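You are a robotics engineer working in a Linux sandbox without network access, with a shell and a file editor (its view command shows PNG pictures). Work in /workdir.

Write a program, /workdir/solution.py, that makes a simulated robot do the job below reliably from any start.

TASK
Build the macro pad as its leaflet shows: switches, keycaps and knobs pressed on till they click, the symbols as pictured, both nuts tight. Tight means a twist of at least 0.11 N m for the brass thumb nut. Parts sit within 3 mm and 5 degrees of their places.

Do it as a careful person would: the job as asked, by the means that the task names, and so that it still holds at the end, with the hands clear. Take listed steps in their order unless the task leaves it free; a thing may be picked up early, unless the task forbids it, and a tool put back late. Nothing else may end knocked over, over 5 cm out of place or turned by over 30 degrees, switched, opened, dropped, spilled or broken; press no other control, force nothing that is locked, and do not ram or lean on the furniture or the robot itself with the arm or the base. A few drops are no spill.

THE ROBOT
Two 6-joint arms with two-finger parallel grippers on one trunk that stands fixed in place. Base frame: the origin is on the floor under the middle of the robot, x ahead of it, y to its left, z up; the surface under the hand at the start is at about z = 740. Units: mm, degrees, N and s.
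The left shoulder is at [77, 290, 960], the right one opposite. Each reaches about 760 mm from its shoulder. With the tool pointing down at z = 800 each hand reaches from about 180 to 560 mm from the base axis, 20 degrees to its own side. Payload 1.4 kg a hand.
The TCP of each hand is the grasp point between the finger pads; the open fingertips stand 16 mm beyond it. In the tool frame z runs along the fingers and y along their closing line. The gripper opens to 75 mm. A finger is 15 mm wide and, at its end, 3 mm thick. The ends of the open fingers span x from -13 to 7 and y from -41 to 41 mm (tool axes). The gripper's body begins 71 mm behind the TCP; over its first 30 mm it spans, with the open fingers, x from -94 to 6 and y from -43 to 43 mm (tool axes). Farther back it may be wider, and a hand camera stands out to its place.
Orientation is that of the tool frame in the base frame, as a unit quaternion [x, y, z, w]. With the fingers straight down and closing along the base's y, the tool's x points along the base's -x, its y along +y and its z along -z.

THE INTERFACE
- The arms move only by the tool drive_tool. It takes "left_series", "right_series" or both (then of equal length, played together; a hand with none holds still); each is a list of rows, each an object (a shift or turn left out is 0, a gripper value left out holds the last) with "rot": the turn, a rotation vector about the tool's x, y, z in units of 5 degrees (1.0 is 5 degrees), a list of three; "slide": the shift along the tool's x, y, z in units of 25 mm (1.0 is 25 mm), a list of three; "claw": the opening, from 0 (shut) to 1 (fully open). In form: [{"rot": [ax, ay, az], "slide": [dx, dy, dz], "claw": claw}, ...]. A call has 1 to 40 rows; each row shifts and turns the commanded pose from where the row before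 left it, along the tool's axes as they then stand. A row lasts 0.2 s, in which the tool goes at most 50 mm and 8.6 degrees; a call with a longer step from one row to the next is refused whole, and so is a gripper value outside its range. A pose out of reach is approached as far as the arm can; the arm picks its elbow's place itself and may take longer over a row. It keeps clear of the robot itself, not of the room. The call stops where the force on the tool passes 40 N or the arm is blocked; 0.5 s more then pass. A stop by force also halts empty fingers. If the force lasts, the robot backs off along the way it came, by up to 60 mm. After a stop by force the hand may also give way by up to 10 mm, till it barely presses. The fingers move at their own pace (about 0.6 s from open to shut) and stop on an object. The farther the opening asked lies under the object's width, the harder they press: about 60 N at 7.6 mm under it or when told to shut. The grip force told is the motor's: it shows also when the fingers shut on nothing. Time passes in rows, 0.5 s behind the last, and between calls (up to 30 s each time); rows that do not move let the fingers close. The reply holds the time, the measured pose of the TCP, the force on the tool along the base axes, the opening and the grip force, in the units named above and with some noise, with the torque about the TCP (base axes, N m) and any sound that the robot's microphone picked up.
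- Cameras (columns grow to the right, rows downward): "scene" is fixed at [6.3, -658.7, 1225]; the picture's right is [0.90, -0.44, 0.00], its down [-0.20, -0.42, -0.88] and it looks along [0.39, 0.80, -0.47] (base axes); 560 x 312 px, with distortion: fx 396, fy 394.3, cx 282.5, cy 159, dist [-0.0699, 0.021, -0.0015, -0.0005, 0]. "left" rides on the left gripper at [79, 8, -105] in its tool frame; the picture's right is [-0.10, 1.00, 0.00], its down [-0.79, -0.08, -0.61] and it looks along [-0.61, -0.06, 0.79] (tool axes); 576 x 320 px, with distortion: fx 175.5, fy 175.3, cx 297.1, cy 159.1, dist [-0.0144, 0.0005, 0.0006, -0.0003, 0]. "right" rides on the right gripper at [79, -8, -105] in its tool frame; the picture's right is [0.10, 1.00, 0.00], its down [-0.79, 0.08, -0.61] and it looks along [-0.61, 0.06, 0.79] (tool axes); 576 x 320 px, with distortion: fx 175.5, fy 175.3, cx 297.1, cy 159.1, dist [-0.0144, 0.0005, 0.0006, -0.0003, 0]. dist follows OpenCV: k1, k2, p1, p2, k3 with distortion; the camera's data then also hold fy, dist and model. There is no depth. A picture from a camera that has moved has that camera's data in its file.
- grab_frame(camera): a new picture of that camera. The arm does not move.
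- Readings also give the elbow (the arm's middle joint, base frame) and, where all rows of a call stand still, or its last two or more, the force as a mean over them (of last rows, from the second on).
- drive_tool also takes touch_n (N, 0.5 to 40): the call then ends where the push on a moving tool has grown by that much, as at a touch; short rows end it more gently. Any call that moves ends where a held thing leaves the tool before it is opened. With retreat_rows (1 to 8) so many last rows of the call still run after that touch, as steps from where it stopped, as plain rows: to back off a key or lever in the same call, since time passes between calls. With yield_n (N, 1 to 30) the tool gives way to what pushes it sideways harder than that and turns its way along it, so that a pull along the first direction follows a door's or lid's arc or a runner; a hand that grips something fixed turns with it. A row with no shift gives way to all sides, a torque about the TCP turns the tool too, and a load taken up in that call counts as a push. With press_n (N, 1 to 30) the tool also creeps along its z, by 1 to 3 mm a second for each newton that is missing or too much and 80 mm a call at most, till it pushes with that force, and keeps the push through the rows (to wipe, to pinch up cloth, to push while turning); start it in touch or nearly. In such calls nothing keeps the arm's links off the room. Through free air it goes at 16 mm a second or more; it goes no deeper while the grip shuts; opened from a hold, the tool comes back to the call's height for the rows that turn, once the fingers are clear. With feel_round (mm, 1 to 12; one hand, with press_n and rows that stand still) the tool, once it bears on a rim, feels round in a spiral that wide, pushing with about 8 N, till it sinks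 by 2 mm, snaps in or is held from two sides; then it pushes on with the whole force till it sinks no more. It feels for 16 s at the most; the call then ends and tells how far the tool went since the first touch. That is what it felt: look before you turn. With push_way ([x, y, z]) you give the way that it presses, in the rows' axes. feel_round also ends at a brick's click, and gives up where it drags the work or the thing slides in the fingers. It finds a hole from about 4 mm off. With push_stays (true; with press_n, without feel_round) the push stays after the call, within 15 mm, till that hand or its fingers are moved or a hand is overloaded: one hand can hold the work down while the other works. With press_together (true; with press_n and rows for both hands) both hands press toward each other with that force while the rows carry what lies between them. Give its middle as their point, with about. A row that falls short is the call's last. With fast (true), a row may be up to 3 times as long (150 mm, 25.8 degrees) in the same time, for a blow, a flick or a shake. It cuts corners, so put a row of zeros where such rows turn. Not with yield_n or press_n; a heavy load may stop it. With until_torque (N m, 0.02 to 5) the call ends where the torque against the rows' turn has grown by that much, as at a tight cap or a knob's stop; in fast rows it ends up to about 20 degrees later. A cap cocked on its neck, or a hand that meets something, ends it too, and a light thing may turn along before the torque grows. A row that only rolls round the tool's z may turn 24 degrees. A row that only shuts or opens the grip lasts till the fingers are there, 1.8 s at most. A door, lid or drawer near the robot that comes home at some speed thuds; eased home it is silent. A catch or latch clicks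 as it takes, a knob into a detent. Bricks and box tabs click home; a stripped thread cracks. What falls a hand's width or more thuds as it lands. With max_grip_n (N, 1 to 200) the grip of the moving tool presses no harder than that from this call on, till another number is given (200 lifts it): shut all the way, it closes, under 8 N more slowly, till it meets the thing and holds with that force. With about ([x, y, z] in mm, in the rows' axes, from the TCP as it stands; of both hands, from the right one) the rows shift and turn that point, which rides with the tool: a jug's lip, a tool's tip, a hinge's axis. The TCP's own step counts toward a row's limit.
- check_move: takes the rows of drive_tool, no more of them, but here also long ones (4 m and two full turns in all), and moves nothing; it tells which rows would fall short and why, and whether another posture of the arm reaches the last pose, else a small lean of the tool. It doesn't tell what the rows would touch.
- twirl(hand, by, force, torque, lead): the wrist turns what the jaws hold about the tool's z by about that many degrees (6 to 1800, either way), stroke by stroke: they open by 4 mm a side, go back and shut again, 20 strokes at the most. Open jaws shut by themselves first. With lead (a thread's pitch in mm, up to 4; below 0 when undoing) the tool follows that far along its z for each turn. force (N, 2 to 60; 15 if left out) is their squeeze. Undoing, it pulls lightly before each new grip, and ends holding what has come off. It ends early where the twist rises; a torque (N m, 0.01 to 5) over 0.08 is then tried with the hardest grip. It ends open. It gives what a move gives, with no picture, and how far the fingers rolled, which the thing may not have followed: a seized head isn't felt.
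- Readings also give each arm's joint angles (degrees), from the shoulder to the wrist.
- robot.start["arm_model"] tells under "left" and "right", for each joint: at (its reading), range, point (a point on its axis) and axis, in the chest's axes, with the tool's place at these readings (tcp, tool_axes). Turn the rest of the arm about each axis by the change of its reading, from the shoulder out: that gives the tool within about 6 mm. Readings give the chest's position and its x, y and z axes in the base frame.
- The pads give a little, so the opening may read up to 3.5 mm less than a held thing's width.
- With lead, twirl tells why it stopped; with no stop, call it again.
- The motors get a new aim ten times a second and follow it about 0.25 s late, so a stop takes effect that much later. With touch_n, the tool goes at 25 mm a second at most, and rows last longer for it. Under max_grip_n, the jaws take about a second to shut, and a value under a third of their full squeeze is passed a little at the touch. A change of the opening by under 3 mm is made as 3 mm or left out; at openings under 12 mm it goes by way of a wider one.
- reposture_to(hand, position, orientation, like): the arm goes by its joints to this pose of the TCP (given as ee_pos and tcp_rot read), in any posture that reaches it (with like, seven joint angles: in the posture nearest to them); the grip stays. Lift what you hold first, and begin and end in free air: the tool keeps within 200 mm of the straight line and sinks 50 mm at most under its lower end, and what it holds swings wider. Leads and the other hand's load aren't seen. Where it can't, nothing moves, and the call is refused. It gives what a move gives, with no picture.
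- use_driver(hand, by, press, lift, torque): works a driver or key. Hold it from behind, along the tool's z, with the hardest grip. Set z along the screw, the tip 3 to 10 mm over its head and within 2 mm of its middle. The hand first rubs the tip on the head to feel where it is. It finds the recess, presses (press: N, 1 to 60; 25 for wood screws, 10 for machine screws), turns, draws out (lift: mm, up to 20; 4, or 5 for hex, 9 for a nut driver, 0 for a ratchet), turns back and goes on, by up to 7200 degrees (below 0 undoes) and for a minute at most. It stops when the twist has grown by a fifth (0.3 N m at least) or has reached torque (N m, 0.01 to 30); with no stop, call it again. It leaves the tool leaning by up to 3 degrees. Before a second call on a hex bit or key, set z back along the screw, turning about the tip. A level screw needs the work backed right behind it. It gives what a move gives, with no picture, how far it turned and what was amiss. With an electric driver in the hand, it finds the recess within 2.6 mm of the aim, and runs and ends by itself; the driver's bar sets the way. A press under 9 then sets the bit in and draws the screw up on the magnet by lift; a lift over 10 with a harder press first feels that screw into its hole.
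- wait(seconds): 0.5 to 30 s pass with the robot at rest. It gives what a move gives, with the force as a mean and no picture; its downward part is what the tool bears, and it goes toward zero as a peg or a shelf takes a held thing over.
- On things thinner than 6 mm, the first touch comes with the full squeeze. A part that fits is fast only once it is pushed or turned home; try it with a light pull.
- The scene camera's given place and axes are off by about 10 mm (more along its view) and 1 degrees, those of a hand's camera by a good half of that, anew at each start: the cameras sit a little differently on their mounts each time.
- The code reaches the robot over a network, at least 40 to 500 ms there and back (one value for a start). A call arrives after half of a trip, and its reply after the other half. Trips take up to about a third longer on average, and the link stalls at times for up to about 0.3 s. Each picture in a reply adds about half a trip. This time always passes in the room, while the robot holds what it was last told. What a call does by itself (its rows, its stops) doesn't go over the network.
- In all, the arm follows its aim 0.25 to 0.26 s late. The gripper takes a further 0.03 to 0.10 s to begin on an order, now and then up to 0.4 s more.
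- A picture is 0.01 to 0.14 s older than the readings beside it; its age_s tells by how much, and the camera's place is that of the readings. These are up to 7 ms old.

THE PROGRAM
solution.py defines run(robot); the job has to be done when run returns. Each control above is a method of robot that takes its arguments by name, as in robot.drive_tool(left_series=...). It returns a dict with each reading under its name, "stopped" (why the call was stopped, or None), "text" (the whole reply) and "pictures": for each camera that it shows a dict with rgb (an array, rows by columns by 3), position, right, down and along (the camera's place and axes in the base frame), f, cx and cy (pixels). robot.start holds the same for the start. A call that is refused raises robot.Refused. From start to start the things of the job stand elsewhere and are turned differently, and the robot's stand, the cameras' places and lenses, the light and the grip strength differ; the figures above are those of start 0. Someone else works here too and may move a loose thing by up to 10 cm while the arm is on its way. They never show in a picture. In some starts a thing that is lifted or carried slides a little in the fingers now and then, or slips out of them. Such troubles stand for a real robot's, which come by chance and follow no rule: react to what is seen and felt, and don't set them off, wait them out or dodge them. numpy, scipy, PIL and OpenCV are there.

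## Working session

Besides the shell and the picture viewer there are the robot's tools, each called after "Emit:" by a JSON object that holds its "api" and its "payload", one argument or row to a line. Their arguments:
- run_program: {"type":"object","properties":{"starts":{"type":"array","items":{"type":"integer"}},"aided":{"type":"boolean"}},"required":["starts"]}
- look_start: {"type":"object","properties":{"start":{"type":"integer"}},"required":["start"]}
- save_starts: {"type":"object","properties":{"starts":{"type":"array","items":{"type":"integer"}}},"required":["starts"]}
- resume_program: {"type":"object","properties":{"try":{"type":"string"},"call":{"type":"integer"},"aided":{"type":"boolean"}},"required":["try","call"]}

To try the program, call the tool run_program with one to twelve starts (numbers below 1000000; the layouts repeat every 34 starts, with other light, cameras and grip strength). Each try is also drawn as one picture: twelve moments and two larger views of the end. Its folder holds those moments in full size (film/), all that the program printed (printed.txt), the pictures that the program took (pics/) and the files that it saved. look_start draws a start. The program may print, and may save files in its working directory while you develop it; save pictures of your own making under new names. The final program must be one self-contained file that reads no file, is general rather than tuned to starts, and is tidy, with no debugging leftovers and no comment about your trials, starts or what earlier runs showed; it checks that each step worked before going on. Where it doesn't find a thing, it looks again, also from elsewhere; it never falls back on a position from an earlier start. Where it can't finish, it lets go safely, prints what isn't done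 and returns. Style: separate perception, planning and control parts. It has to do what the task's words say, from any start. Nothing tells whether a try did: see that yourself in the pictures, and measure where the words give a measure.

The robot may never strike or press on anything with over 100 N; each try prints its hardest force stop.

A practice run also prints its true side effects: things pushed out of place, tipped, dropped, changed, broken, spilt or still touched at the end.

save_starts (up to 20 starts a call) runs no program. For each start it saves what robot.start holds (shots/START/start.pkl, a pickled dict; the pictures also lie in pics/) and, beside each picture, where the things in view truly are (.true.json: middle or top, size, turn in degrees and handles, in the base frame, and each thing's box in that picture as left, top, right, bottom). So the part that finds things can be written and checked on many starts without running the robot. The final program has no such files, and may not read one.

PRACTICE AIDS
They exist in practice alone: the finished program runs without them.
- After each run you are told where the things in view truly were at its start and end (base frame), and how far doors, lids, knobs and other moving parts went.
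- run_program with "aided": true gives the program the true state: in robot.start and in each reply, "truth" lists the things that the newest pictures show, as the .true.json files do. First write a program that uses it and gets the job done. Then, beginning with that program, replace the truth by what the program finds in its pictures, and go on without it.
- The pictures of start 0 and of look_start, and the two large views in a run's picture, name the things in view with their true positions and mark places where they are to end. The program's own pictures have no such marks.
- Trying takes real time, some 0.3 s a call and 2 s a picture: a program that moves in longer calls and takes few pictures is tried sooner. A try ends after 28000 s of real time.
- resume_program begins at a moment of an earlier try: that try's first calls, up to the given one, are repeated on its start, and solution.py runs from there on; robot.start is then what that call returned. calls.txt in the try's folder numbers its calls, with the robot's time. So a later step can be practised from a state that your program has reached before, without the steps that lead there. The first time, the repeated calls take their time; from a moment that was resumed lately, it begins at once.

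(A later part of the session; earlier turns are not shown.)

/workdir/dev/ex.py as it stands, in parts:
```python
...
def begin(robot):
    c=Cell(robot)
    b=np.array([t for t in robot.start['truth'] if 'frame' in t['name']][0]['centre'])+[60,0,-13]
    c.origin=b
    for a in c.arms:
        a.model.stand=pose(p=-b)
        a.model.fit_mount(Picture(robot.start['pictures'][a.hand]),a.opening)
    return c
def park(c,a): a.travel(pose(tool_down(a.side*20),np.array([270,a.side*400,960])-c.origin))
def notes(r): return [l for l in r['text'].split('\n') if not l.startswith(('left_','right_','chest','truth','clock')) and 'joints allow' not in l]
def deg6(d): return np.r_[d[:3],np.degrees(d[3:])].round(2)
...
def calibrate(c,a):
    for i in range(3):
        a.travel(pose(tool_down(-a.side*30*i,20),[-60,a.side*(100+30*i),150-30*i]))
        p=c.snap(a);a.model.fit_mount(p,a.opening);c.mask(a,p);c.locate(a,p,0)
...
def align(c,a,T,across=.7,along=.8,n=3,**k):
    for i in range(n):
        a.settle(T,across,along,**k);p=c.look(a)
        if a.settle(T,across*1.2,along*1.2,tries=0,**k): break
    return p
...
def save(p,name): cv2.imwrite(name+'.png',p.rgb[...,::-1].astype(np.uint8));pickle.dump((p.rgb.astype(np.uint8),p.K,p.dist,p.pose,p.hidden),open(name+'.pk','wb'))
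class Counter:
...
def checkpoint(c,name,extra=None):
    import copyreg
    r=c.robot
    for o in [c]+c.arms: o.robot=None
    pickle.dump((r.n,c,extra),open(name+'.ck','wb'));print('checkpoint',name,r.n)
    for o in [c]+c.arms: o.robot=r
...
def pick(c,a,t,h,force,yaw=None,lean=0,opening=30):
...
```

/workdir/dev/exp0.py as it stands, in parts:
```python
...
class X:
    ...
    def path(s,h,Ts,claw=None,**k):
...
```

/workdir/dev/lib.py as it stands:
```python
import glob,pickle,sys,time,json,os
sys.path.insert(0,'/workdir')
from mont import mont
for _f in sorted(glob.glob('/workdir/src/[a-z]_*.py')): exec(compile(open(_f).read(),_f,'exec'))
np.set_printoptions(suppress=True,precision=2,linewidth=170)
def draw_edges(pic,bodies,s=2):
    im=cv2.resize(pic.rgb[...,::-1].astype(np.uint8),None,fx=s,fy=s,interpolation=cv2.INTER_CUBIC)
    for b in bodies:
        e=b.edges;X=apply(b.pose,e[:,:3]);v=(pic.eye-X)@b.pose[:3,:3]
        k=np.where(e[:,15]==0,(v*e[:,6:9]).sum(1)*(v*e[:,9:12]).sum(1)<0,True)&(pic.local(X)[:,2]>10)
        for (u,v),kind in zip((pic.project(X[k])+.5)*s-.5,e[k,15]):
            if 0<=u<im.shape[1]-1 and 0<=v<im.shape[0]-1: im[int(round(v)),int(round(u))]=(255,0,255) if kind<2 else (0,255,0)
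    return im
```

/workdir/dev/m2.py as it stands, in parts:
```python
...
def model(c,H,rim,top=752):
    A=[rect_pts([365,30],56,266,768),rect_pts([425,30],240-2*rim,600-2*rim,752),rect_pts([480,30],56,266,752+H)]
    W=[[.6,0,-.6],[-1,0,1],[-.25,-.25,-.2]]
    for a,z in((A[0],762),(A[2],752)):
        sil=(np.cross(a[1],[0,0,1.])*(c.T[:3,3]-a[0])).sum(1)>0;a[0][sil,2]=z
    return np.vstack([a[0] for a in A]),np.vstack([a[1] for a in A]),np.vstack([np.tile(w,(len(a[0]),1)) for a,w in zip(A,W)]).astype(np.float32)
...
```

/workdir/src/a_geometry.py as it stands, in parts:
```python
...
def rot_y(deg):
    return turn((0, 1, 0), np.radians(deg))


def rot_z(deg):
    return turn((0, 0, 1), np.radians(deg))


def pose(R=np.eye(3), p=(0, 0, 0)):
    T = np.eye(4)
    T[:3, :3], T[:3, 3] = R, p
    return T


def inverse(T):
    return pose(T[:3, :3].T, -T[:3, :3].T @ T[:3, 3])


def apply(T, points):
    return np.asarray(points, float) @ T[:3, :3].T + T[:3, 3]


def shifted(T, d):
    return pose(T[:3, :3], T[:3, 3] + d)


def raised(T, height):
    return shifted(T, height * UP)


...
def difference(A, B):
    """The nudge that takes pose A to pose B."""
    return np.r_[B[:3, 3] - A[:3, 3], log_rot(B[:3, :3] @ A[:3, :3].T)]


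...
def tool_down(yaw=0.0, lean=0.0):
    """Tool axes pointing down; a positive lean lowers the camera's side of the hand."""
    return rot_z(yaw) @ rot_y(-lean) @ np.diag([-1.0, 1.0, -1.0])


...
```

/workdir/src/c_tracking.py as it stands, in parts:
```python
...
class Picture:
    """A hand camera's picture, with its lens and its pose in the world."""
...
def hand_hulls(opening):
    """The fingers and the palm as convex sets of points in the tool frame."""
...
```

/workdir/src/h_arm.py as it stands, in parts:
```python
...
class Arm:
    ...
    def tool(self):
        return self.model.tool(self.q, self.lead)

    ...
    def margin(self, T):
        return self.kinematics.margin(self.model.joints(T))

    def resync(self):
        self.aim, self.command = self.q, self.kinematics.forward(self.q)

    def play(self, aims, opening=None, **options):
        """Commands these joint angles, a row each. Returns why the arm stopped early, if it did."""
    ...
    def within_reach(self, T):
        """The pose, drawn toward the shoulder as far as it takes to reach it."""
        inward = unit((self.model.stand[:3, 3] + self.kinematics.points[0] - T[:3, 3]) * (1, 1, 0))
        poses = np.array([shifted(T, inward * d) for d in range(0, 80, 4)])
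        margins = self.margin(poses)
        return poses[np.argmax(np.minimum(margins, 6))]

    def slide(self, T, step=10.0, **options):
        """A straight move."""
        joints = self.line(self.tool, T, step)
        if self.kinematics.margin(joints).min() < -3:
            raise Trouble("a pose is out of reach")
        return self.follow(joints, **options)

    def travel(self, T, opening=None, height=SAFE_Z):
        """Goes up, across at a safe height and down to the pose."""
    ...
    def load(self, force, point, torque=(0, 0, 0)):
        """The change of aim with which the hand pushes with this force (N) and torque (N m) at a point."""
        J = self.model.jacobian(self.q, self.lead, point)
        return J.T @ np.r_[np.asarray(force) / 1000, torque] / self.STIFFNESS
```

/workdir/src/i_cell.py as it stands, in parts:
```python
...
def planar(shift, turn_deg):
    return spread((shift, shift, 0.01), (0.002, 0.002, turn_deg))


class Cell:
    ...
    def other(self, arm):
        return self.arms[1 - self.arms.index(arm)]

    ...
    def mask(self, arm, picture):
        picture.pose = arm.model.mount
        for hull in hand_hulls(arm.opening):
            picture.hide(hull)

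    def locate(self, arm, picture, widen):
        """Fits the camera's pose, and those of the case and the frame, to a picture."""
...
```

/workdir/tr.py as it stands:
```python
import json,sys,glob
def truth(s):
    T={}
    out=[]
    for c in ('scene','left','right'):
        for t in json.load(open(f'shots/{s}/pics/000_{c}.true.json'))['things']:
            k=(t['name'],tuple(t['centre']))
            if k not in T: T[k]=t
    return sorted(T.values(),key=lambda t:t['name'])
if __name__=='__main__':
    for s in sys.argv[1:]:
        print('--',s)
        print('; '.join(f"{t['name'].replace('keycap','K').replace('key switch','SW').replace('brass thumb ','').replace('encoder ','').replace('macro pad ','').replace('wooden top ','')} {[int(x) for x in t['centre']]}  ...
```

View /workdir/v/a.png

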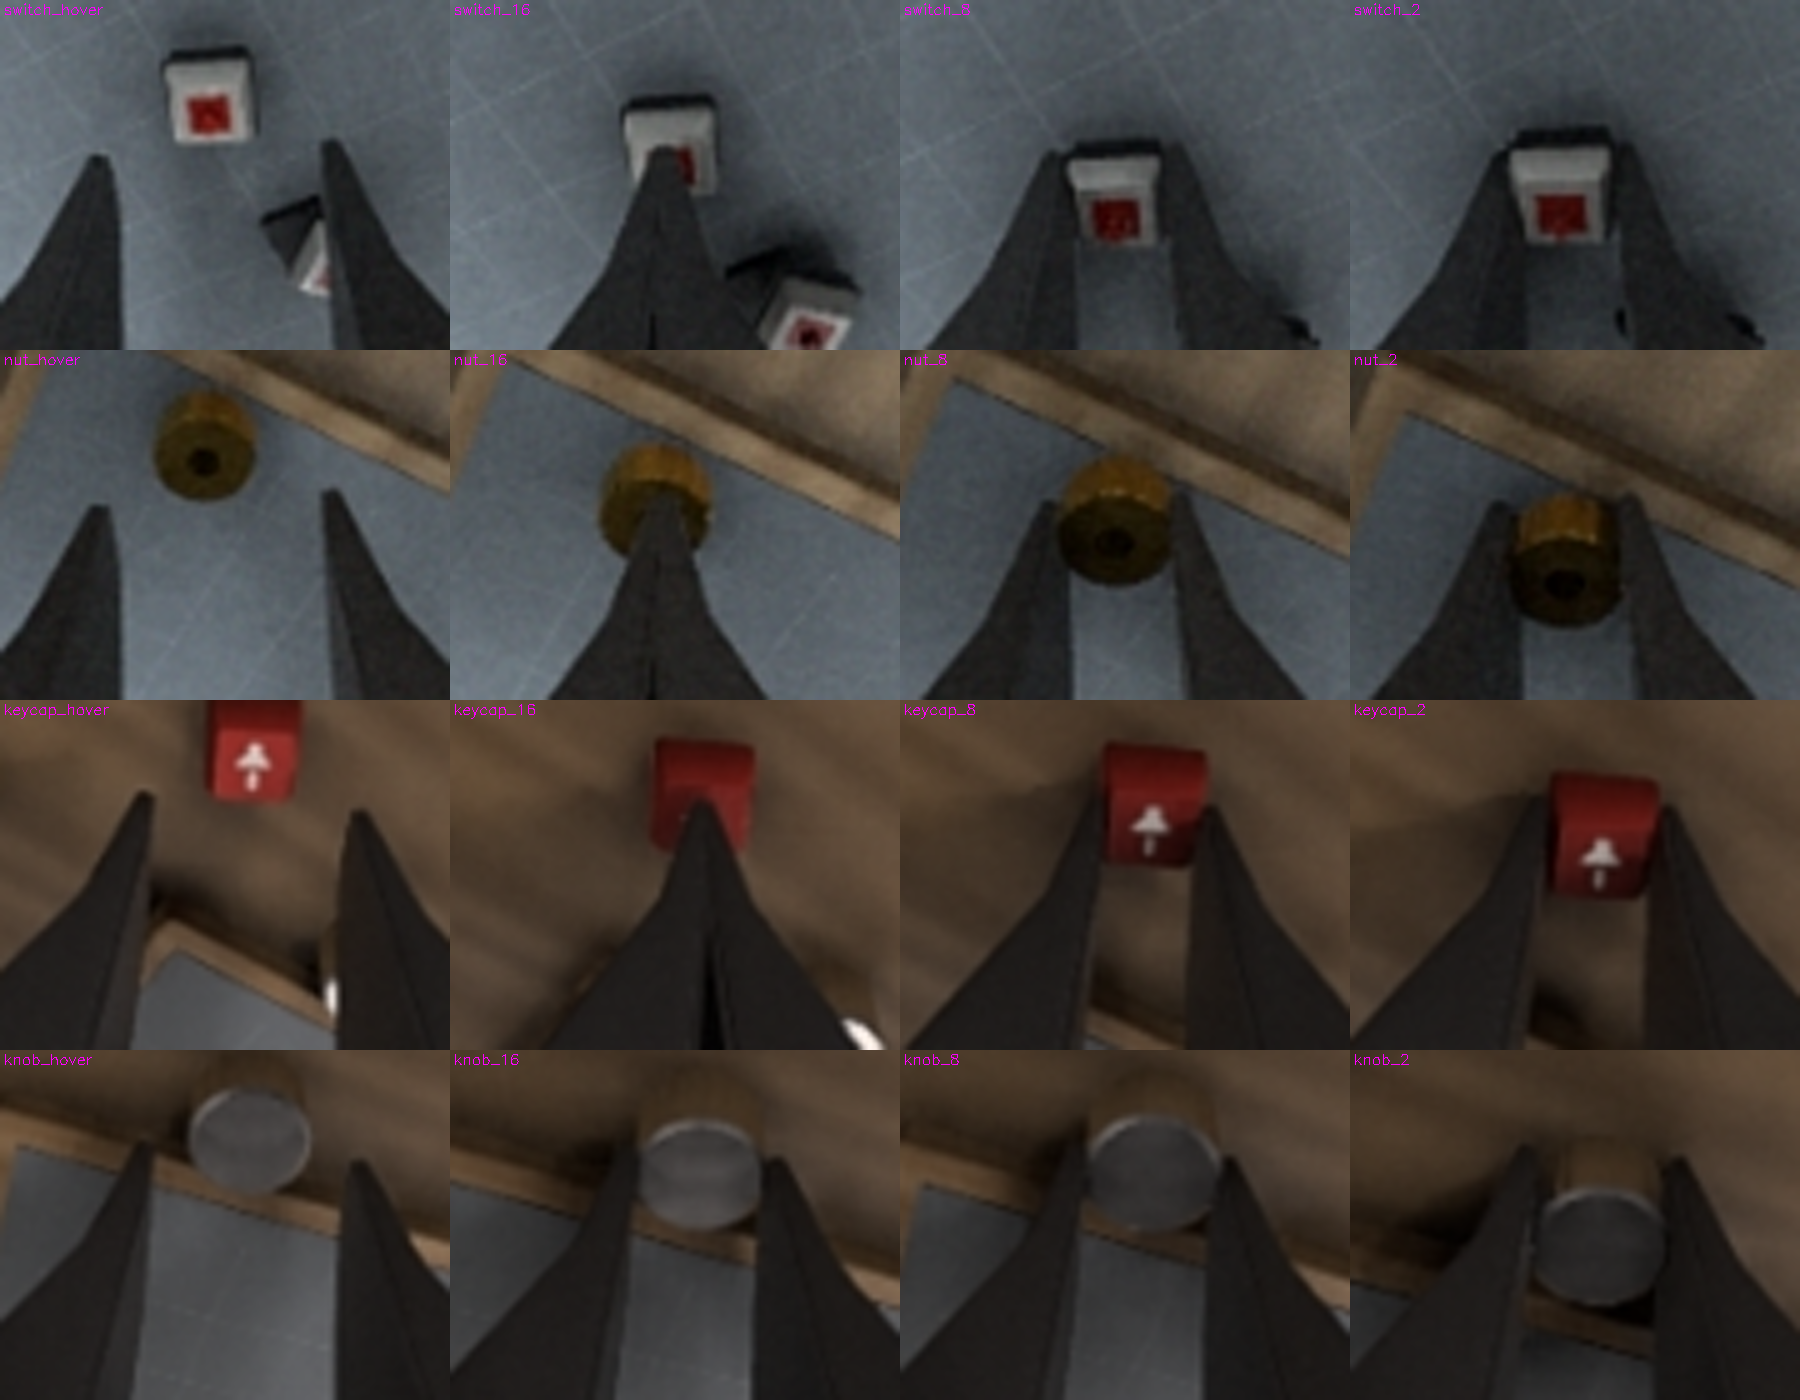

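```bash
cd /workdir; cat > /tmp/t.py <<'E'
import sys; sys.path.insert(0,'/workdir')
from tr import truth
import numpy as np
for s in range(34):
    T=truth(s);b=np.array([t for t in T if 'frame' in t['name']][0]['centre'])+[60,0,-13]
    n=sum(1 for t in T if any(k in t['name'] for k in('switch','nut','cap','knob')))
    print(s,b[:2],n,'; '.join(f"{t['name'].replace('keycap','K').replace('key switch','SW').replace('brass thumb ','').replace('encoder ','')} {[int(x) for x in t['centre']-b]} T{t['tilt']}" for t in T if t['tilt'] and 'leaf' not in t['name']))
print(set(t['name'] for s in range(34) for t in truth(s)))
for t in truth(0): print(t)
E
python3 /tmp/t.py
```

```text
0 [425.  30.] 14 SW [152, -49, -4] T79
1 [425. -70.] 14 nut [-137, 119, -4] T90
2 [ 425. -120.] 14 knob [-130, -161, -1] T86; SW [129, 275, -4] T79
3 [475.  30.] 14 SW [141, 178, -5] T105
4 [475. -20.] 14 
5 [375.  80.] 14 SW [90, 225, 10] T30
6 [375. -20.] 14 green K [131, -142, 0] T33; red K [-156, -244, -6] T180
7 [425. -20.] 14 nut [130, 35, -4] T90; SW [-68, 344, -5] T105; red K [-35, -316, -3] T96; white K [138, -199, -3] T96
8 [425. -70.] 14 knob [-141, 38, -1] T90; red K [127, -279, 2] T48
9 [425. -20.] 14 knob [-142, -138, -1] T86; SW [171, 179, -4] T79
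10 [475.  30.] 14 nut [-83, 331, -5] T180; red K [-47, -326, -6] T180; yellow K [127, -254, 1] T46
11 [375.  30.] 14 SW [146, 256, -4] T79; SW [-160, 263, -5] T105
12 [375.  30.] 14 SW [161, 127, -5] T105
13 [425.  30.] 14 green K [-127, -28, 2] T49; SW [-37, 332, -4] T79; SW [123, 327, -4] T90
14 [425. -70.] 14 knob [141, 37, -1] T90
15 [375.  80.] 14 
16 [425. -70.] 14 SW [-139, -30, -5] T105; red K [147, -202, -6] T180
17 [375. -20.] 14 SW [-160, -6, -5] T105; SW [-152, 107, -4] T79; SW [-81, 333, -5] T105
18 [525. -20.] 14 
19 [475. -70.] 14 
20 [375.  30.] 14 green K [144, 75, -3] T110; SW [-153, 38, -5] T105
21 [475.  80.] 14 
22 [425.  30.] 14 
23 [425.  30.] 14 blue K [152, -274, -6] T180; SW [117, 323, -4] T79
24 [475. -70.] 14 SW [-129, 201, -4] T81
25 [475.  30.] 14 SW [140, 52, -5] T105; SW [-135, 128, -5] T105
26 [425. -70.] 14 blue K [-8, -318, -3] T104; nut [-134, -12, -4] T90; SW [-144, 75, -5] T105; white K [127, -19, 2] T47
27 [475.  80.] 14 knob [142, -136, -1] T86
28 [475. 130.] 14 
29 [375. -20.] 14 
30 [375. -20.] 14 green K [-139, -10, -3] T110; SW [-146, 39, -5] T105
31 [375.  30.] 14 knob [74, -319, -1] T86; green K [168, -94, -6] T180
32 [375. -20.] 14 nut [150, -21, -5] T180
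33 [425. -20.] 14 SW [-164, -52, -5] T105; SW [-82, 310, -4] T79; red K [101, -327, -6] T180
{'macro pad board', 'green keycap', 'brass thumb nut', 'white keycap', 'encoder knob', 'wooden top frame', 'red keycap', 'blue keycap', 'macro pad case', 'key switch', 'yellow keycap'}
{'name': 'blue keycap', 'centre': [319.0, -263.0, 758.0], 'size': [18.0, 18.0, 12.0], 'yaw': 172.0, 'tilt': 0, 'foot_top_z': [752.0, 764.0], 'box': [337, 254, 350, 268]}
{'name': 'brass thumb nut', 'centre': [575.0, 39.0, 747.0], 'size': [18.0, 18.0, 14.0], 'yaw': 72.0, 'tilt': 0, 'foot_top_z': [740.0, 754.0], 'box': [356, 156, 363, 163]}
{'name': 'brass thumb nut', 'centre': [441.0, 193.0, 759.0], 'size': [18.0, 18.0, 14.0], 'yaw': 86.0, 'tilt': 0, 'foot_top_z': [752.0, 766.0], 'box': [282, 139, 289, 146]}
{'name': 'encoder knob', 'centre': [292.0, -8.0, 748.0], 'size': [22.0, 22.0, 17.0], 'yaw': 4.0, 'tilt': 0, 'foot_top_z': [740.0, 757.0], 'box': [262, 190, 272, 202]}
{'name': 'encoder knob', 'centre': [474.0, -260.0, 760.0], 'size': [22.0, 22.0, 17.0], 'yaw': -106.0, 'tilt': 0, 'foot_top_z': [752.0, 769.0], 'box': [404, 225, 417, 239]}
{'name': 'green keycap', 'centre': [287.0, 131.0, 746.0], 'size': [18.0, 18.0, 12.0], 'yaw': -126.0, 'tilt': 0, 'foot_top_z': [740.0, 752.0], 'box': [238, 166, 246, 174]}
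{'name': 'key switch', 'centre': [409.0, 356.0, 748.0], 'size': [16.0, 16.0, 16.0], 'yaw': 29.0, 'tilt': 0, 'foot_top_z': [740.0, 756.0], 'box': [249, 124, 255, 130]}
{'name': 'key switch', 'centre': [577.0, -19.0, 748.0], 'size': [16.0, 16.0, 16.0], 'yaw': -131.0, 'tilt': 79, 'foot_top_z': [739.0, 757.0], 'box': [370, 165, 377, 173]}
{'name': 'key switch', 'centre': [542.0, 119.0, 760.0], 'size': [16.0, 16.0, 16.0], 'yaw': -9.0, 'tilt': 0, 'foot_top_z': [752.0, 768.0], 'box': [328, 142, 336, 150]}
{'name': 'key switch', 'centre': [537.0, 192.0, 760.0], 'size': [16.0, 16.0, 16.0], 'yaw': -103.0, 'tilt': 0, 'foot_top_z': [752.0, 768.0], 'box': [313, 133, 320, 140]}
{'name': 'key switch', 'centre': [522.0, 368.0, 748.0], 'size': [16.0, 16.0, 16.0], 'yaw': 133.0, 'tilt': 0, 'foot_top_z': [740.0, 756.0], 'box': [281, 117, 287, 123]}
{'name': 'macro pad board', 'centre': [425.0, 30.0, 751.0], 'size': [600.0, 240.0, 22.0], 'yaw': -90.0, 'tilt': 0, 'foot_top_z': [740.0, 762.0], 'box': [235, 121, 440, 272]}
{'name': 'red keycap', 'centre': [413.0, -262.0, 758.0], 'size': [18.0, 18.0, 12.0], 'yaw': -76.0, 'tilt': 0, 'foot_top_z': [752.0, 764.0], 'box': [379, 237, 392, 251]}
{'name': 'white keycap', 'centre': [528.0, -151.0, 758.0], 'size': [18.0, 18.0, 12.0], 'yaw': 97.0, 'tilt': 0, 'foot_top_z': [752.0, 764.0], 'box': [388, 192, 400, 202]}
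{'name': 'wooden top frame', 'centre': [365.0, 30.0, 765.0], 'size': [266.0, 56.0, 6.0], 'yaw': -90.0, 'tilt': 0, 'foot_top_z': [762.0, 768.0], 'box': [255, 148, 329, 208]}
{'name': 'yellow keycap', 'centre': [415.0, -212.0, 758.0], 'size': [18.0, 18.0, 12.0], 'yaw': 95.0, 'tilt': 0, 'foot_top_z': [752.0, 764.0], 'box': [363, 223, 376, 234]}
```

```bash
cd /workdir; cat >> dev/ex.py <<'E'
HALF={'switch':7.9,'nut':7,'keycap':6,'knob':8.5}
def kind(t): return [k for k in HALF if k in t['name']][0]
def look2(c,a):
    r=c.robot.grab_frame(camera=a.hand);p=Picture(r['pictures'][a.hand]);c.mask(a,p)
    p.located=c.locate(a,p,0) or c.locate(a,p,5);p.truth=[dict(t,p=np.array(t['centre'])-c.origin) for t in r['truth']]
    return p
def held_truth(c,a,p,k):
    L=[t for t in p.truth if k in t['name']];tip=apply(a.tool,(1.5,0,14))
    t=min(L,key=lambda t:np.linalg.norm(t['p']-tip)) if L else None
    return t
def refine_hold(c,a,H,k,T,n=7):
    rng=np.random.default_rng(1);X=[]
    for i in range(n):
        a.slide(shifted(T,rng.uniform(-3,3,3)),3);p=look2(c,a);t=held_truth(c,a,p,k)
        if t: X.append(apply(inverse(a.tool),t['p']))
    X=np.array(X);H=H.copy();old=H[:3,3].copy();H[:3,3]=X.mean(0)-H[:3,2]*HALF[k]
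    print('hold',old,'->',H[:3,3],'sd',X.std(0));return H
def doubt(c): c.case.covariance=c.case.covariance+planar(1,.5)
def press_to(a,q0,F,point): return a.play([q0+a.load([0,0,-F],point)]*2)
E
cat > solution.py <<'E'
import sys; sys.path.insert(0,'/workdir/dev')
from ex import *
def run(robot):
    robot=Counter(robot);c=begin(robot);L,R=c.arms
    mode={(425,30):'switch',(375,80):'knob',(375,-20):'nut'}[tuple(int(x) for x in c.origin[:2])]
    a=R if mode=='knob' else L
    park(c,c.other(a));calibrate(c,a)
    S=truth(c,mode,robot.start)
    t=min(S,key=lambda t:(t['p'][2]<0)*200+np.linalg.norm(t['p'][:2]-[-60,a.side*150]))
    H=pick(c,a,t,{'switch':5.7,'knob':7,'nut':6}[mode],15)
    entry={'switch':(0,SOCKETS_Y[1],0),'knob':(0,SHAFTS_Y[1],SHAFT_HEIGHT),'nut':(0,STUDS_Y[0],STUD_HEIGHT)}[mode]
    yaw=-90 if mode=='switch' else -a.side*20
    goal=lambda: c.case.pose@pose(rot_z(yaw),entry)
    T=raised(goal()@inverse(H),15);a.travel(T);H=refine_hold(c,a,H,mode,T)
    checkpoint(c,'hover',(H,entry,yaw,mode))
    log=[]
    for off in [(x,0) for x in (2.5,1.8,1.2,.6,0,-.6,-1.2,-1.8,-2.5)]+[(0,y) for y in (2.5,1.8,1.2,.6,-.6,-1.2,-1.8,-2.5)]+[(1,1),(-1,1),(1,-1),(-1,-1)]:
        G=goal();T=shifted(G@inverse(H),[*off,0])
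        a.slide(raised(T,6),3);align(c,a,raised(T,2),.4,.8,2);e0=deg6(difference(G,a.tool@H))
        a.slide(raised(a.tool,-6),1);a.play([a.aim]);doubt(c);p=look2(c,a);e1=deg6(difference(goal(),a.tool@H));F1=a.force[2];n1=notes(a.reply)
        press_to(a,a.aim,2.5,G[:3,3]);doubt(c);p=look2(c,a);e2=deg6(difference(goal(),a.tool@H));t=held_truth(c,a,p,mode)
        save(p,f'p{len(log)}');log.append(0)
        print(off,'before',e0[:3],'touch',e1[:3],F1,'press',e2,a.force[2],n1,notes(a.reply),t and (t['p'],t['tilt'],t['yaw']),c.case.pose[:2,3],a.opening)
        a.resync();a.slide(raised(a.tool,12),3)
        if notes(a.reply): print(notes(a.reply))
E
```

```text
(no output)
```

Emit:
{"api": "run_program", "payload": {
  "starts": [22,15,29],
  "aided": true
}}

```text
start 22: the program ran to its end; ended at 602 s after 725 calls; force stops 0; side effects: pad case is still touched; pad switch3 is still touched; picture: runs/017_start22/film.png
truly, at the start (base frame, mm): wooden top frame middle [365.0, 30.0, 765.0], turned -90.0 degrees; key switch middle [588.0, 254.0, 748.0], turned -147.0 degrees; key switch middle [306.0, 208.0, 760.0], turned 151.0 degrees; key switch middle [437.0, 236.0, 764.0], turned 134.0 degrees; key switch middle [397.0, 230.0, 760.0], turned -113.0 degrees; key switch middle [446.0, 378.0, 748.0], turned -138.0 degrees; brass thumb nut middle [267.0, 238.0, 747.0], turned 161.0 degrees; brass thumb nut middle [341.0, 316.0, 759.0], turned -147.0 degrees; white keycap middle [612.0, -206.0, 746.0], turned -179.0 degrees; green keycap middle [592.0, 38.0, 746.0], turned 49.0 degrees; red keycap middle [267.0, -276.0, 746.0], turned 30.0 degrees; blue keycap middle [660.0, -238.0, 746.0], turned -36.0 degrees; yellow keycap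 middle [305.0, -324.0, 746.0], turned 60.0 degrees; encoder knob middle [293.0, 66.0, 748.0], turned 105.0 degrees; encoder knob middle [294.0, -224.0, 748.0], turned 104.0 degrees; macro pad board middle [425.0, 30.0, 751.0], turned -90.0 degrees
truly, at the end (base frame, mm): wooden top frame middle [374.0, 31.0, 765.0], turned -90.0 degrees; key switch middle [311.0, 210.0, 760.0], turned 151.0 degrees; key switch middle [447.0, 245.0, 762.0], turned 137.0 degrees; key switch middle [490.0, 84.0, 781.0], turned 177.0 degrees; brass thumb nut middle [267.0, 238.0, 747.0], turned 161.0 degrees; brass thumb nut middle [347.0, 317.0, 759.0], turned -147.0 degrees; white keycap middle [612.0, -206.0, 746.0], turned -179.0 degrees; green keycap middle [592.0, 38.0, 746.0], turned 49.0 degrees; red keycap middle [267.0, -276.0, 746.0], turned 30.0 degrees; blue keycap middle [660.0, -238.0, 746.0], turned -36.0 degrees; yellow keycap middle [305.0, -324.0, 746.0], turned 60.0 degrees; encoder knob middle [293.0, 66.0, 748.0], turned 105.0 degrees; encoder knob middle [294.0, -224.0, 748.0], turned 104.0 degrees; macro pad case middle [491.0, 21.0, 770.0], turned -93.0 degrees; macro pad board middle [426.0, 31.0, 751.0], turned -90.0 degrees; macro pad leaflet middle [753.0, 49.0, 873.0], turned -83.0 degrees
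4.89 -1.04 -4.24] 31.1 press [-7.94  3.52  2.58  0.33  0.18  0.65] 3.9 ['stops so far: 1'] ['stops so far: 2', 'stopped in row 2 (left hand): the arm was blocked (hand on something outside); the commanded pose is now the measured one'] (array([56., 57., 29.]), 3, 178.0) [62.7  -9.97] 15.2
['stops so far: 2']
(0, 0.6) before [ 8.34 -2.97 -3.33] touch [11.16 -6.07 -3.41] 7.4 press [11.13 -6.09 -3.62 -1.81 -2.57  0.18] 7.4 ['stops so far: 2'] ['stops so far: 2'] (array([77., 48., 29.]), 7, 177.0) [62.15 -9.75] 15.2
['stops so far: 2']
(0, -0.6) before [-1.   -0.77 -1.44] touch [ 0.58 -2.02 -3.93] 10.4 press [ 0.93 -2.32 -3.96 -0.   -0.42 -0.23] 16.4 ['stops so far: 2'] ['stops so far: 2'] (array([68., 52., 29.]), 5, 177.0) [62.48 -9.69] 15.2
['stops so far: 2']
(0, -1.2) before [ 0.81 -2.31 -3.86] touch [ 1.2  -3.33 -3.84] 16.2 press [ 1.22 -3.41 -3.99  0.96  0.31 -0.14] 18.4 ['stops so far: 2'] ['stops so far: 2'] (array([68., 51., 29.]), 4, 177.0) [62.56 -9.46] 15.0
['stops so far: 2']
(0, -1.8) before [ 2.42 -3.27 -3.31] touch [ 2.85 -3.42 -3.43] 20.8 press [ 3.04 -3.81 -3.61 -0.57 -0.79  0.22] 22.0 ['stops so far: 2'] ['stops so far: 2'] (array([70., 50., 29.]), 5, 178.0) [62.86 -9.72] 15.2
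['stops so far: 2']
(0, -2.5) before [ 6.03 -6.79 -3.4 ] touch [ 6.65 -7.55 -3.55] 26.8 press [ 6.75 -7.7  -3.85 -1.4  -2.15  0.3 ] 28.5 ['stops so far: 2'] ['stops so far: 2'] (array([74., 47., 29.]), 6, 177.0) [62.95 -9.51] 15.2
['stops so far: 2']
(1, 1) before [10.33 -8.57 -3.22] touch [10.22 -9.22 -4.04] 30.7 press [ 7.99 -6.07  2.87 -0.93 -3.01 -0.17] 3.9 ['stops so far: 2'] ['stops so far: 3', 'stopped in row 2 (left hand): the arm was blocked (hand on something outside); the commanded pose is now the measured one'] (array([74., 49., 29.]), 6, 177.0) [64.67 -9.59] 15.2
['stops so far: 3']
(-1, 1) before [-0.95  0.9   2.14] touch [ 3.64 -2.05 -3.7 ] 3.2 press [ 3.66 -2.19 -3.83 -0.9  -0.91  0.03] 9.9 ['stops so far: 3'] ['stops so far: 3'] (array([72., 53., 29.]), 5, 177.0) [63.71 -9.59] 15.2
['stops so far: 3']
(1, -1) before [ 0.88 -2.09 -0.1 ] touch [ 0.84 -3.56 -3.93] 10.2 press [ 0.93 -3.63 -3.98 -0.31 -0.28 -0.23] 12.9 ['stops so far: 3'] ['stops so far: 3'] (array([70., 51., 29.]), 4, 177.0) [64.07 -9.51] 15.2
['stops so far: 3']
(-1, -1) before [-4.41 -0.24 -4.21] touch [-4.85 -0.65 -4.13] 12.0 press [-4.81 -0.71 -4.13  1.32  1.38  0.14] 15.5 ['stops so far: 3'] ['stops so far: 3'] (array([65., 54., 29.]), 4, 177.0) [64.56 -9.32] 15.2
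['stops so far: 3']

start 15: the program crashed; ended at 71 s after 66 calls; force stops 0; side effects: pad knob1 is still touched; picture: runs/017_start15/film.png
truly, at the start (base frame, mm): wooden top frame middle [315.0, 80.0, 765.0], turned -90.0 degrees; key switch middle [320.0, 399.0, 748.0], turned 142.0 degrees; key switch middle [404.0, 344.0, 760.0], turned 123.0 degrees; key switch middle [530.0, 238.0, 748.0], turned -75.0 degrees; key switch middle [491.0, 66.0, 760.0], turned 129.0 degrees; key switch middle [367.0, 113.0, 760.0], turned 142.0 degrees; brass thumb nut middle [349.0, 439.0, 747.0], turned -158.0 degrees; brass thumb nut middle [356.0, 397.0, 747.0], turned -143.0 degrees; white keycap middle [546.0, 113.0, 746.0], turned 25.0 degrees; green keycap middle [535.0, -32.0, 746.0], turned 80.0 degrees; red keycap middle [270.0, -171.0, 758.0], turned -40.0 degrees; blue keycap middle [624.0, -170.0, 746.0], turned -89.0 degrees; yellow keycap middle [492.0, -132.0, 758.0], turned -117.0 degrees; encoder knob middle [236.0, -94.0, 748.0], turned -166.0 degrees; encoder knob middle [389.0, -162.0, 760.0], turned -45.0 degrees; macro pad board middle [375.0, 80.0, 751.0], turned -90.0 degrees
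truly, at the end (base frame, mm): wooden top frame middle [315.0, 80.0, 765.0], turned -90.0 degrees; key switch middle [320.0, 399.0, 748.0], turned 142.0 degrees; key switch middle [404.0, 344.0, 760.0], turned 123.0 degrees; key switch middle [530.0, 238.0, 748.0], turned -75.0 degrees; key switch middle [491.0, 66.0, 760.0], turned 129.0 degrees; key switch middle [367.0, 113.0, 760.0], turned 142.0 degrees; brass thumb nut middle [349.0, 439.0, 747.0], turned -158.0 degrees; brass thumb nut middle [356.0, 397.0, 747.0], turned -143.0 degrees; white keycap middle [546.0, 113.0, 746.0], turned 25.0 degrees; green keycap middle [535.0, -32.0, 746.0], turned 80.0 degrees; red keycap middle [270.0, -171.0, 758.0], turned -40.0 degrees; blue keycap middle [624.0, -170.0, 746.0], turned -89.0 degrees; yellow keycap middle [492.0, -132.0, 758.0], turned -117.0 degrees; encoder knob middle [236.0, -94.0, 748.0], turned -166.0 degrees; encoder knob middle [449.0, 18.0, 812.0], turned -69.0 degrees; macro pad case middle [430.0, 80.0, 770.0], turned -90.0 degrees
picked encoder knob [  14. -242.    8.] hold [ 2.05  0.   22.81] 21.3 21.3 []
hold [ 2.05  0.   22.81] -> [ 2.52  0.03 23.04] sd [0.36 0.23 0.38]
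checkpoint hover 39
Traceback (most recent call last):
  File "solution.py", line 20, in run
    a.slide(raised(a.tool,-6),1);a.play([a.aim]);doubt(c);p=look2(c,a);e1=deg6(difference(goal(),a.tool@H));F1=a.force[2];n1=notes(a.reply)
    ~~~~~~~^^^^^^^^^^^^^^^^^^^^^
  File "/workdir/src/h_arm.py", line 120, in slide
    raise Trouble("a pose is out of reach")
lib.Trouble: a pose is out of reach

start 29: the program ran to its end; ended at 692 s after 556 calls; force stops 0; side effects: pad nut1 is still touched; picture: runs/017_start29/film.png
truly, at the start (base frame, mm): wooden top frame middle [315.0, -20.0, 765.0], turned -90.0 degrees; key switch middle [533.0, -23.0, 748.0], turned -24.0 degrees; key switch middle [282.0, 264.0, 760.0], turned 175.0 degrees; key switch middle [540.0, 84.0, 748.0], turned -49.0 degrees; key switch middle [323.0, 186.0, 760.0], turned 26.0 degrees; key switch middle [370.0, 335.0, 748.0], turned -65.0 degrees; brass thumb nut middle [520.0, 23.0, 747.0], turned -118.0 degrees; brass thumb nut middle [535.0, 195.0, 747.0], turned -150.0 degrees; white keycap middle [541.0, -172.0, 746.0], turned -102.0 degrees; green keycap middle [475.0, -204.0, 758.0], turned -45.0 degrees; red keycap middle [208.0, -336.0, 746.0], turned 175.0 degrees; blue keycap middle [552.0, -258.0, 746.0], turned -128.0 degrees; yellow keycap middle [396.0, -314.0, 758.0], turned -158.0 degrees; encoder knob middle [257.0, -200.0, 760.0], turned -180.0 degrees; encoder knob middle [480.0, -356.0, 748.0], turned 165.0 degrees; macro pad case middle [430.0, -20.0, 770.0], turned -90.0 degrees
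truly, at the end (base frame, mm): wooden top frame middle [319.0, -19.0, 765.0], turned -90.0 degrees; key switch middle [533.0, -23.0, 748.0], turned -24.0 degrees; key switch middle [285.0, 265.0, 760.0], turned 175.0 degrees; key switch middle [540.0, 84.0, 748.0], turned -49.0 degrees; key switch middle [370.0, 335.0, 748.0], turned -65.0 degrees; brass thumb nut middle [520.0, 23.0, 747.0], turned -118.0 degrees; brass thumb nut middle [450.0, 92.0, 803.0], turned -127.0 degrees; white keycap middle [541.0, -172.0, 746.0], turned -102.0 degrees; green keycap middle [478.0, -204.0, 758.0], turned -45.0 degrees; red keycap middle [208.0, -336.0, 746.0], turned 175.0 degrees; blue keycap middle [552.0, -258.0, 746.0], turned -128.0 degrees; yellow keycap middle [398.0, -314.0, 758.0], turned -159.0 degrees; encoder knob middle [259.0, -200.0, 760.0], turned -180.0 degrees; encoder knob middle [480.0, -356.0, 748.0], turned 165.0 degrees; macro pad case middle [435.0, -23.0, 770.0], turned -97.0 degrees; macro pad board middle [375.0, -20.0, 751.0], turned -90.0 degrees
ops so far: 1'] (array([ 76., 115.,  43.]), 64, -127.0) [59.94 -3.77] 16.2
['stops so far: 1']
(0, 1.2) before [-0.34  0.94  1.54] touch [ -1.37   1.45 -14.32] 1.5 press [ -1.71   1.61 -15.84   0.5    0.92  -0.03] 3.4 ['stops so far: 1'] ['stops so far: 1'] (array([ 77., 113.,  43.]), 64, -128.0) [59.94 -3.73] 16.2
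['stops so far: 1']
(0, 0.6) before [-0.26  1.03  1.19] touch [ -1.16   1.58 -11.91] 0.6 press [ -1.75   1.87 -15.74   0.64   1.14  -0.01] 4.4 ['stops so far: 1'] ['stops so far: 1'] (array([ 77., 113.,  43.]), 64, -128.0) [59.9  -3.79] 16.2
['stops so far: 1']
(0, -0.6) before [ 0.36 -1.47  1.98] touch [ -2.48   0.07 -11.57] 0.5 press [ -0.95  -0.67 -15.78   0.01   0.12  -0.02] 0.3 ['stops so far: 1'] ['stops so far: 1'] (array([ 77., 111.,  43.]), 65, -127.0) [59.92 -3.71] 16.2
['stops so far: 1']
(0, -1.2) before [-0.11 -0.33  1.75] touch [ 0.99 -0.96 -3.99] 1.2 press [ -0.29  -0.36 -12.52   0.96   1.59   0.07] 0.6 ['stops so far: 1'] ['stops so far: 1'] (array([ 78., 111.,  46.]), 63, -128.0) [59.88 -3.72] 16.2
['stops so far: 1']
(0, -1.8) before [-0.24 -1.59  2.34] touch [ 0.41 -2.25 -3.08] 0.7 press [ -1.9   -1.34 -11.09   0.28   0.56   0.02] 0.8 ['stops so far: 1'] ['stops so far: 1'] (array([ 77., 110.,  47.]), 66, -127.0) [59.92 -3.7 ] 16.2
['stops so far: 1']
(0, -2.5) before [-0.2  -2.46  1.7 ] touch [ 0.98 -3.22 -5.44] 0.2 press [ -0.38  -2.52 -12.38   0.17   0.33   0.02] 0.4 ['stops so far: 1'] ['stops so far: 1'] (array([ 78., 109.,  46.]), 66, -127.0) [59.87 -3.74] 16.2
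['stops so far: 1']
(1, 1) before [1.31 1.31 2.25] touch [ -3.81   3.92 -14.68] 0.1 press [ -3.3    3.69 -15.4    0.69   1.31   0.06] 2.9 ['stops so far: 1'] ['stops so far: 1'] (array([ 75., 115.,  43.]), 65, -127.0) [59.91 -3.81] 16.2
['stops so far: 1']
(-1, 1) before [-0.78  0.62  1.54] touch [ -1.97   1.01 -12.26] 0.2 press [ -2.16   1.18 -15.38   0.07   0.08   0.05] 1.0 ['stops so far: 1'] ['stops so far: 1'] (array([ 76., 113.,  43.]), 67, -127.0) [59.92 -3.77] 16.2
['stops so far: 1']
(1, -1) before [ 1.3  -1.27  1.14] touch [-0.55 -0.29 -7.64] 0.8 press [ -2.23   0.52 -15.38   0.62   0.94  -0.01] 1.7 ['stops so far: 1'] ['stops so far: 1'] (array([ 76., 112.,  43.]), 66, -127.0) [59.91 -3.72] 16.2
['stops so far: 1']
(-1, -1) before [-0.38 -0.8   2.07] touch [ -3.41   0.29 -12.86] 0.9 press [ -2.55  -0.3  -15.57   0.13   0.41  -0.02] 3.8 ['stops so far: 1'] ['stops so far: 1'] (array([ 76., 111.,  43.]), 66, -127.0) [59.91 -3.76] 16.2
['stops so far: 1']
```

```bash
cd /workdir; grep -v "^\['stops" runs/017_start22/printed.txt | head -16| cut -c1-330; echo; grep -v "^\['stops" runs/017_start29/printed.txt | head -16 | cut -c1-330
```

```text
picked key switch [-28. 200.   8.] hold [ 0.45  0.   19.54] 15.0 15.0 []
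hold [ 0.45  0.   19.54] -> [ 0.14 -1.09 20.6 ] sd [0.38 0.34 0.19]
checkpoint hover 35
(2.5, 0) before [ 2.56 -1.04  1.17] touch [ 4.74 -3.42 -0.78] 3.3 press [ 4.84 -3.3  -1.11 -0.4  -0.43 -0.28] 5.4 [] [] (array([61., 60., 28.]), 1, 180.0) [55.47  0.34] 15.0
(1.8, 0) before [ 1.86 -0.11  0.94] touch [ 1.07 -0.21 -1.16] 9.0 press [ 0.62 -0.31 -3.76  0.12 -0.4  -0.38] 10.4 [] [] (array([57., 63., 27.]), 13, 179.0) [55.74  0.08] 15.0
(1.2, 0) before [ 2.09 -1.02 -2.14] touch [ 2.16 -0.38 -3.73] 12.8 press [ 2.09 -0.52 -3.72  0.61  0.72  0.21] 16.1 [] [] (array([58., 62., 27.]), 12, 180.0) [55.61 -0.22] 15.0
(0.6, 0) before [ 1.39 -0.63 -3.88] touch [ 1.49 -0.47 -3.95] 16.4 press [ 1.57 -0.53 -3.91  0.4   0.06  0.04] 19.5 [] [] (array([58., 62., 27.]), 13, 180.0) [55.73 -0.87] 15.0
(0, 0) before [ 0.72 -2.01 -2.95] touch [ 0.55 -0.41 -3.12] 30.1 press [ 0.61 -0.19 -3.25  0.42  0.03 -0.31] 25.7 [] [] (array([58., 60., 27.]), 13, 180.0) [56.6  -3.14] 15.0
(-0.6, 0) before [ 0.97 -1.61 -3.31] touch [ 0.98 -0.64 -3.07] 29.0 press [ 0.99 -0.61 -3.75 -0.15 -0.77  0.05] 30.7 [] [] (array([59., 58., 28.]), 13, 179.0) [56.77 -5.21] 15.0
(-1.2, 0) before [ 2.3  -4.57 -2.82] touch [-0.02 -5.09 -2.35] 3.3 press [ 0.14 -5.65 -2.63 -0.84 -2.61 -0.62] 6.0 ['stops so far: 1'] ['stops so far: 1'] (array([58., 54., 28.]), 14, 179.0) [56.81 -4.18] 15.0
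(-1.8, 0) before [-4.43  0.63 -3.29] touch [-4.63  0.52 -3.39] 11.3 press [-4.67  0.16 -3.61  0.43  0.56  0.15] 12.0 ['stops so far: 1'] ['stops so far: 1'] (array([54., 59., 29.]), 4, 180.0) [57.26 -4.5 ] 15.2
(-2.5, 0) before [-4.57  1.39 -3.7 ] touch [-4.75  0.86 -3.87] 15.0 press [-4.7   1.82 -3.86  0.96  0.53  0.28] 19.2 ['stops so far: 1'] ['stops so far: 1'] (array([54., 60., 29.]), 4, 179.0) [57.4  -5.39] 15.2
(0, 2.5) before [-3.42  2.06 -3.44] touch [-4.79  1.59 -3.75] 23.0 press [-4.75  1.72 -3.87  1.02  0.84 -0.17] 24.1 ['stops so far: 1'] ['stops so far: 1'] (array([56., 59., 29.]), 4, 179.0) [58.8  -5.98] 15.0
(0, 1.8) before [-4.21 -0.39 -5.39] touch [-4.86  1.44 -3.98] 27.1 press [-4.86  1.47 -3.9   0.57  1.12  0.53] 27.3 ['stops so far: 1'] ['stops so far: 1'] (array([59., 56., 29.]), 4, 179.0) [60.51 -8.96] 15.0
(0, 1.2) before [-3.27 -1.16 -3.75] touch [-4.89 -1.04 -4.24] 31.1 press [-7.94  3.52  2.58  0.33  0.18  0.65] 3.9 ['stops so far: 1'] ['stops so far: 2', 'stopped in row 2 (left hand): the arm was blocked (hand on something outside); the commanded pose is now the measured one'] (array([56., 57., 29.]), 3, 178.0) [62.7  -9.97] 1
(0, 0.6) before [ 8.34 -2.97 -3.33] touch [11.16 -6.07 -3.41] 7.4 press [11.13 -6.09 -3.62 -1.81 -2.57  0.18] 7.4 ['stops so far: 2'] ['stops so far: 2'] (array([77., 48., 29.]), 7, 177.0) [62.15 -9.75] 15.2

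picked brass thumb nut [160. 215.  -5.] hold [ 4.57  0.   21.61] 17.2 17.2 []
hold [ 4.57  0.   21.61] -> [ 3.99 -0.19 21.54] sd [0.27 0.18 0.38]
checkpoint hover 41
(2.5, 0) before [1.91 0.05 2.11] touch [ 2.75 -0.57 -2.69] 3.0 press [ 2.95 -0.6  -3.01 -0.14 -0.17  0.21] 5.2 [] [] (array([ 59., 117.,  41.]), 1, -109.0) [55.58 -0.17] 17.2
(1.8, 0) before [ 1.97 -0.03  1.13] touch [ 6.84 -2.48 -4.8 ] 7.0 press [ 8.36 -3.11 -7.84 -0.63 -1.26  0.17] 7.2 [] [] (array([ 64., 115.,  39.]), 22, -108.0) [56.02 -0.08] 17.2
(1.2, 0) before [-0.5   1.07 -2.72] touch [-2.94  2.47 -7.63] 8.3 press [ -7.14   4.16 -11.27   1.66   3.76  -0.04] 10.1 [] [] (array([ 51., 121.,  40.]), 14, -109.0) [55.57 -0.18] 17.4
(0.6, 0) before [ -7.63   3.93 -13.83] touch [-12.3    5.27 -21.85] 13.9 press [-12.18   5.24 -21.83   1.97   4.44   0.2 ] 14.5 [] [] (array([ 50., 121.,  36.]), 60, -121.0) [56.01 -0.3 ] 16.2
(0, 0) before [-11.52   5.24 -22.22] touch [-11.7    5.2  -22.34] 19.9 press [-11.67   5.04 -22.39   1.02   2.49   0.45] 21.8 [] [] (array([ 50., 121.,  36.]), 62, -121.0) [56.23 -0.29] 16.2
(-0.6, 0) before [ -7.23   4.22 -22.45] touch [-11.71   4.35 -22.57] 25.2 press [-11.71   4.33 -22.58   0.88   1.56   2.07] 30.7 [] [] (array([ 55., 120.,  36.]), 63, -121.0) [57.51 -0.72] 16.2
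(-1.2, 0) before [ -7.8    2.87 -22.57] touch [-11.69   4.35 -22.58] 35.4 press [-11.78   4.01 -22.76   0.65   0.89   2.12] 31.9 [] [] (array([ 61., 118.,  36.]), 64, -123.0) [57.86 -1.98] 16.2
(-1.8, 0) before [ -5.49   4.59 -20.67] touch [-15.67   7.92 -20.15] 4.7 press [-15.7    8.03 -20.29  -0.44  -1.04   2.71] 7.0 ['stops so far: 1'] ['stops so far: 1'] (array([ 63., 118.,  36.]), 66, -124.0) [59.76 -3.08] 16.2
(-2.5, 0) before [-2.87 -0.12  1.96] touch [ -3.34   0.1  -14.12] 2.2 press [ -2.17  -0.57 -14.73   0.31   0.44  -0.01] 3.4 ['stops so far: 1'] ['stops so far: 1'] (array([ 77., 110.,  42.]), 65, -127.0) [59.74 -3.44] 16.2
(0, 2.5) before [-0.12  2.58  1.12] touch [ -3.21   3.56 -14.19] 2.8 press [ -3.34   3.33 -14.43   1.08   2.1    0.16] 4.6 ['stops so far: 1'] ['stops so far: 1'] (array([ 76., 114.,  43.]), 63, -128.0) [59.98 -2.95] 16.2
(0, 1.8) before [0.24 2.17 0.62] touch [ -3.16   3.44 -15.15] 2.2 press [ -3.06   3.17 -15.75   0.38   0.83   0.26] 3.9 ['stops so far: 1'] ['stops so far: 1'] (array([ 76., 115.,  43.]), 64, -127.0) [59.94 -3.77] 16.2
(0, 1.2) before [-0.34  0.94  1.54] touch [ -1.37   1.45 -14.32] 1.5 press [ -1.71   1.61 -15.84   0.5    0.92  -0.03] 3.4 ['stops so far: 1'] ['stops so far: 1'] (array([ 77., 113.,  43.]), 64, -128.0) [59.94 -3.73] 16.2
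(0, 0.6) before [-0.26  1.03  1.19] touch [ -1.16   1.58 -11.91] 0.6 press [ -1.75   1.87 -15.74   0.64   1.14  -0.01] 4.4 ['stops so far: 1'] ['stops so far: 1'] (array([ 77., 113.,  43.]), 64, -128.0) [59.9  -3.79] 16.2
```

```bash
cd /workdir; cat >> dev/ex.py <<'E'
def view_pose(a,point,dist,yaw,lean):
    R=tool_down(yaw,lean);cam=a.model.mount[:3,3];ray=rot_y(-23)@UP
    return pose(R,np.array(point,float)-R@(cam+dist*ray))
def azimuth(a,p):
    d=np.array(p[:2])-(a.model.stand[:3,3]+a.kinematics.points[0])[:2];return np.degrees(np.arctan2(d[1],d[0]))
def keep(c,a,tag,D,**k):
    p=look2(c,a);D.append(dict(k,tag=tag,hand=a.hand,rgb=p.rgb.astype(np.uint8),K=p.K,dist=p.dist,pose=p.pose,hidden=np.packbits(p.hidden),located=p.located,share=p.share,truth=p.truth,tool=a.tool,opening=a.opening,cov=getattr(p,'covariance',None),step=getattr(p,'step',None)));return p
E
cat > solution.py <<'E'
import sys; sys.path.insert(0,'/workdir/dev')
from ex import *
def run(robot):
    robot=Counter(robot);c=begin(robot);D=[]
    parts=[dict(t,p=np.array(t['centre'])-c.origin) for t in robot.start['truth'] if any(k in t['name'] for k in HALF)]
    t0=time.process_time()
    for a in c.arms:
        park(c,c.other(a));calibrate(c,a);n=0
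        for x in (-150,0,140):
            for y in ((70,200,330) if x else (330,200,70)):
                P=(x,a.side*y,0);n+=1
                for lean in (5,15,25,35):
                    T=view_pose(a,P,250,azimuth(a,P)+25*(-1)**n,lean)
                    if a.margin(T)>8: break
                try: a.travel(a.within_reach(T));keep(c,a,'survey',D)
                except Trouble as e: print('survey',P,e)
        for y in (110,):
            T=pose(tool_down(0,35),(40,a.side*y+30,200))
            try: a.travel(a.within_reach(T));keep(c,a,'leaflet',D)
            except Trouble as e: print('leaf',e)
        for t in parts:
            if (t['p'][1]+c.origin[1]>0)!=(a.side>0): continue
            for dy,lean0,d in ((0,20,150),(70,5,160),(-70,5,160)):
                for lean in (lean0,20,30,40):
                    T=view_pose(a,t['p'],d,azimuth(a,t['p'])+dy,lean);T=raised(T,max(0,35-apply(T,(0,0,16))[2]))
                    if a.margin(T)>6: break
                else: continue
                H=apply(T,np.vstack(hand_hulls(75)))
                if (H[:,0]-.45*(H[:,2]+12)>190)[np.abs(H[:,1]-30)<260].any(): continue
                try: a.travel(T,height=60);keep(c,a,'close',D,part=t)
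                except Trouble as e: print(t['name'],e)
    pickle.dump(dict(D=D,origin=c.origin,case=c.case.pose,frame=c.frame.pose,parts=parts,mounts=[a.model.mount for a in c.arms]),open('data.pkl','wb'))
    print(len(D),'lost',[d['tag'] for d in D if not d['located']],'cpu',time.process_time()-t0)
E
```

```text
(no output)
```

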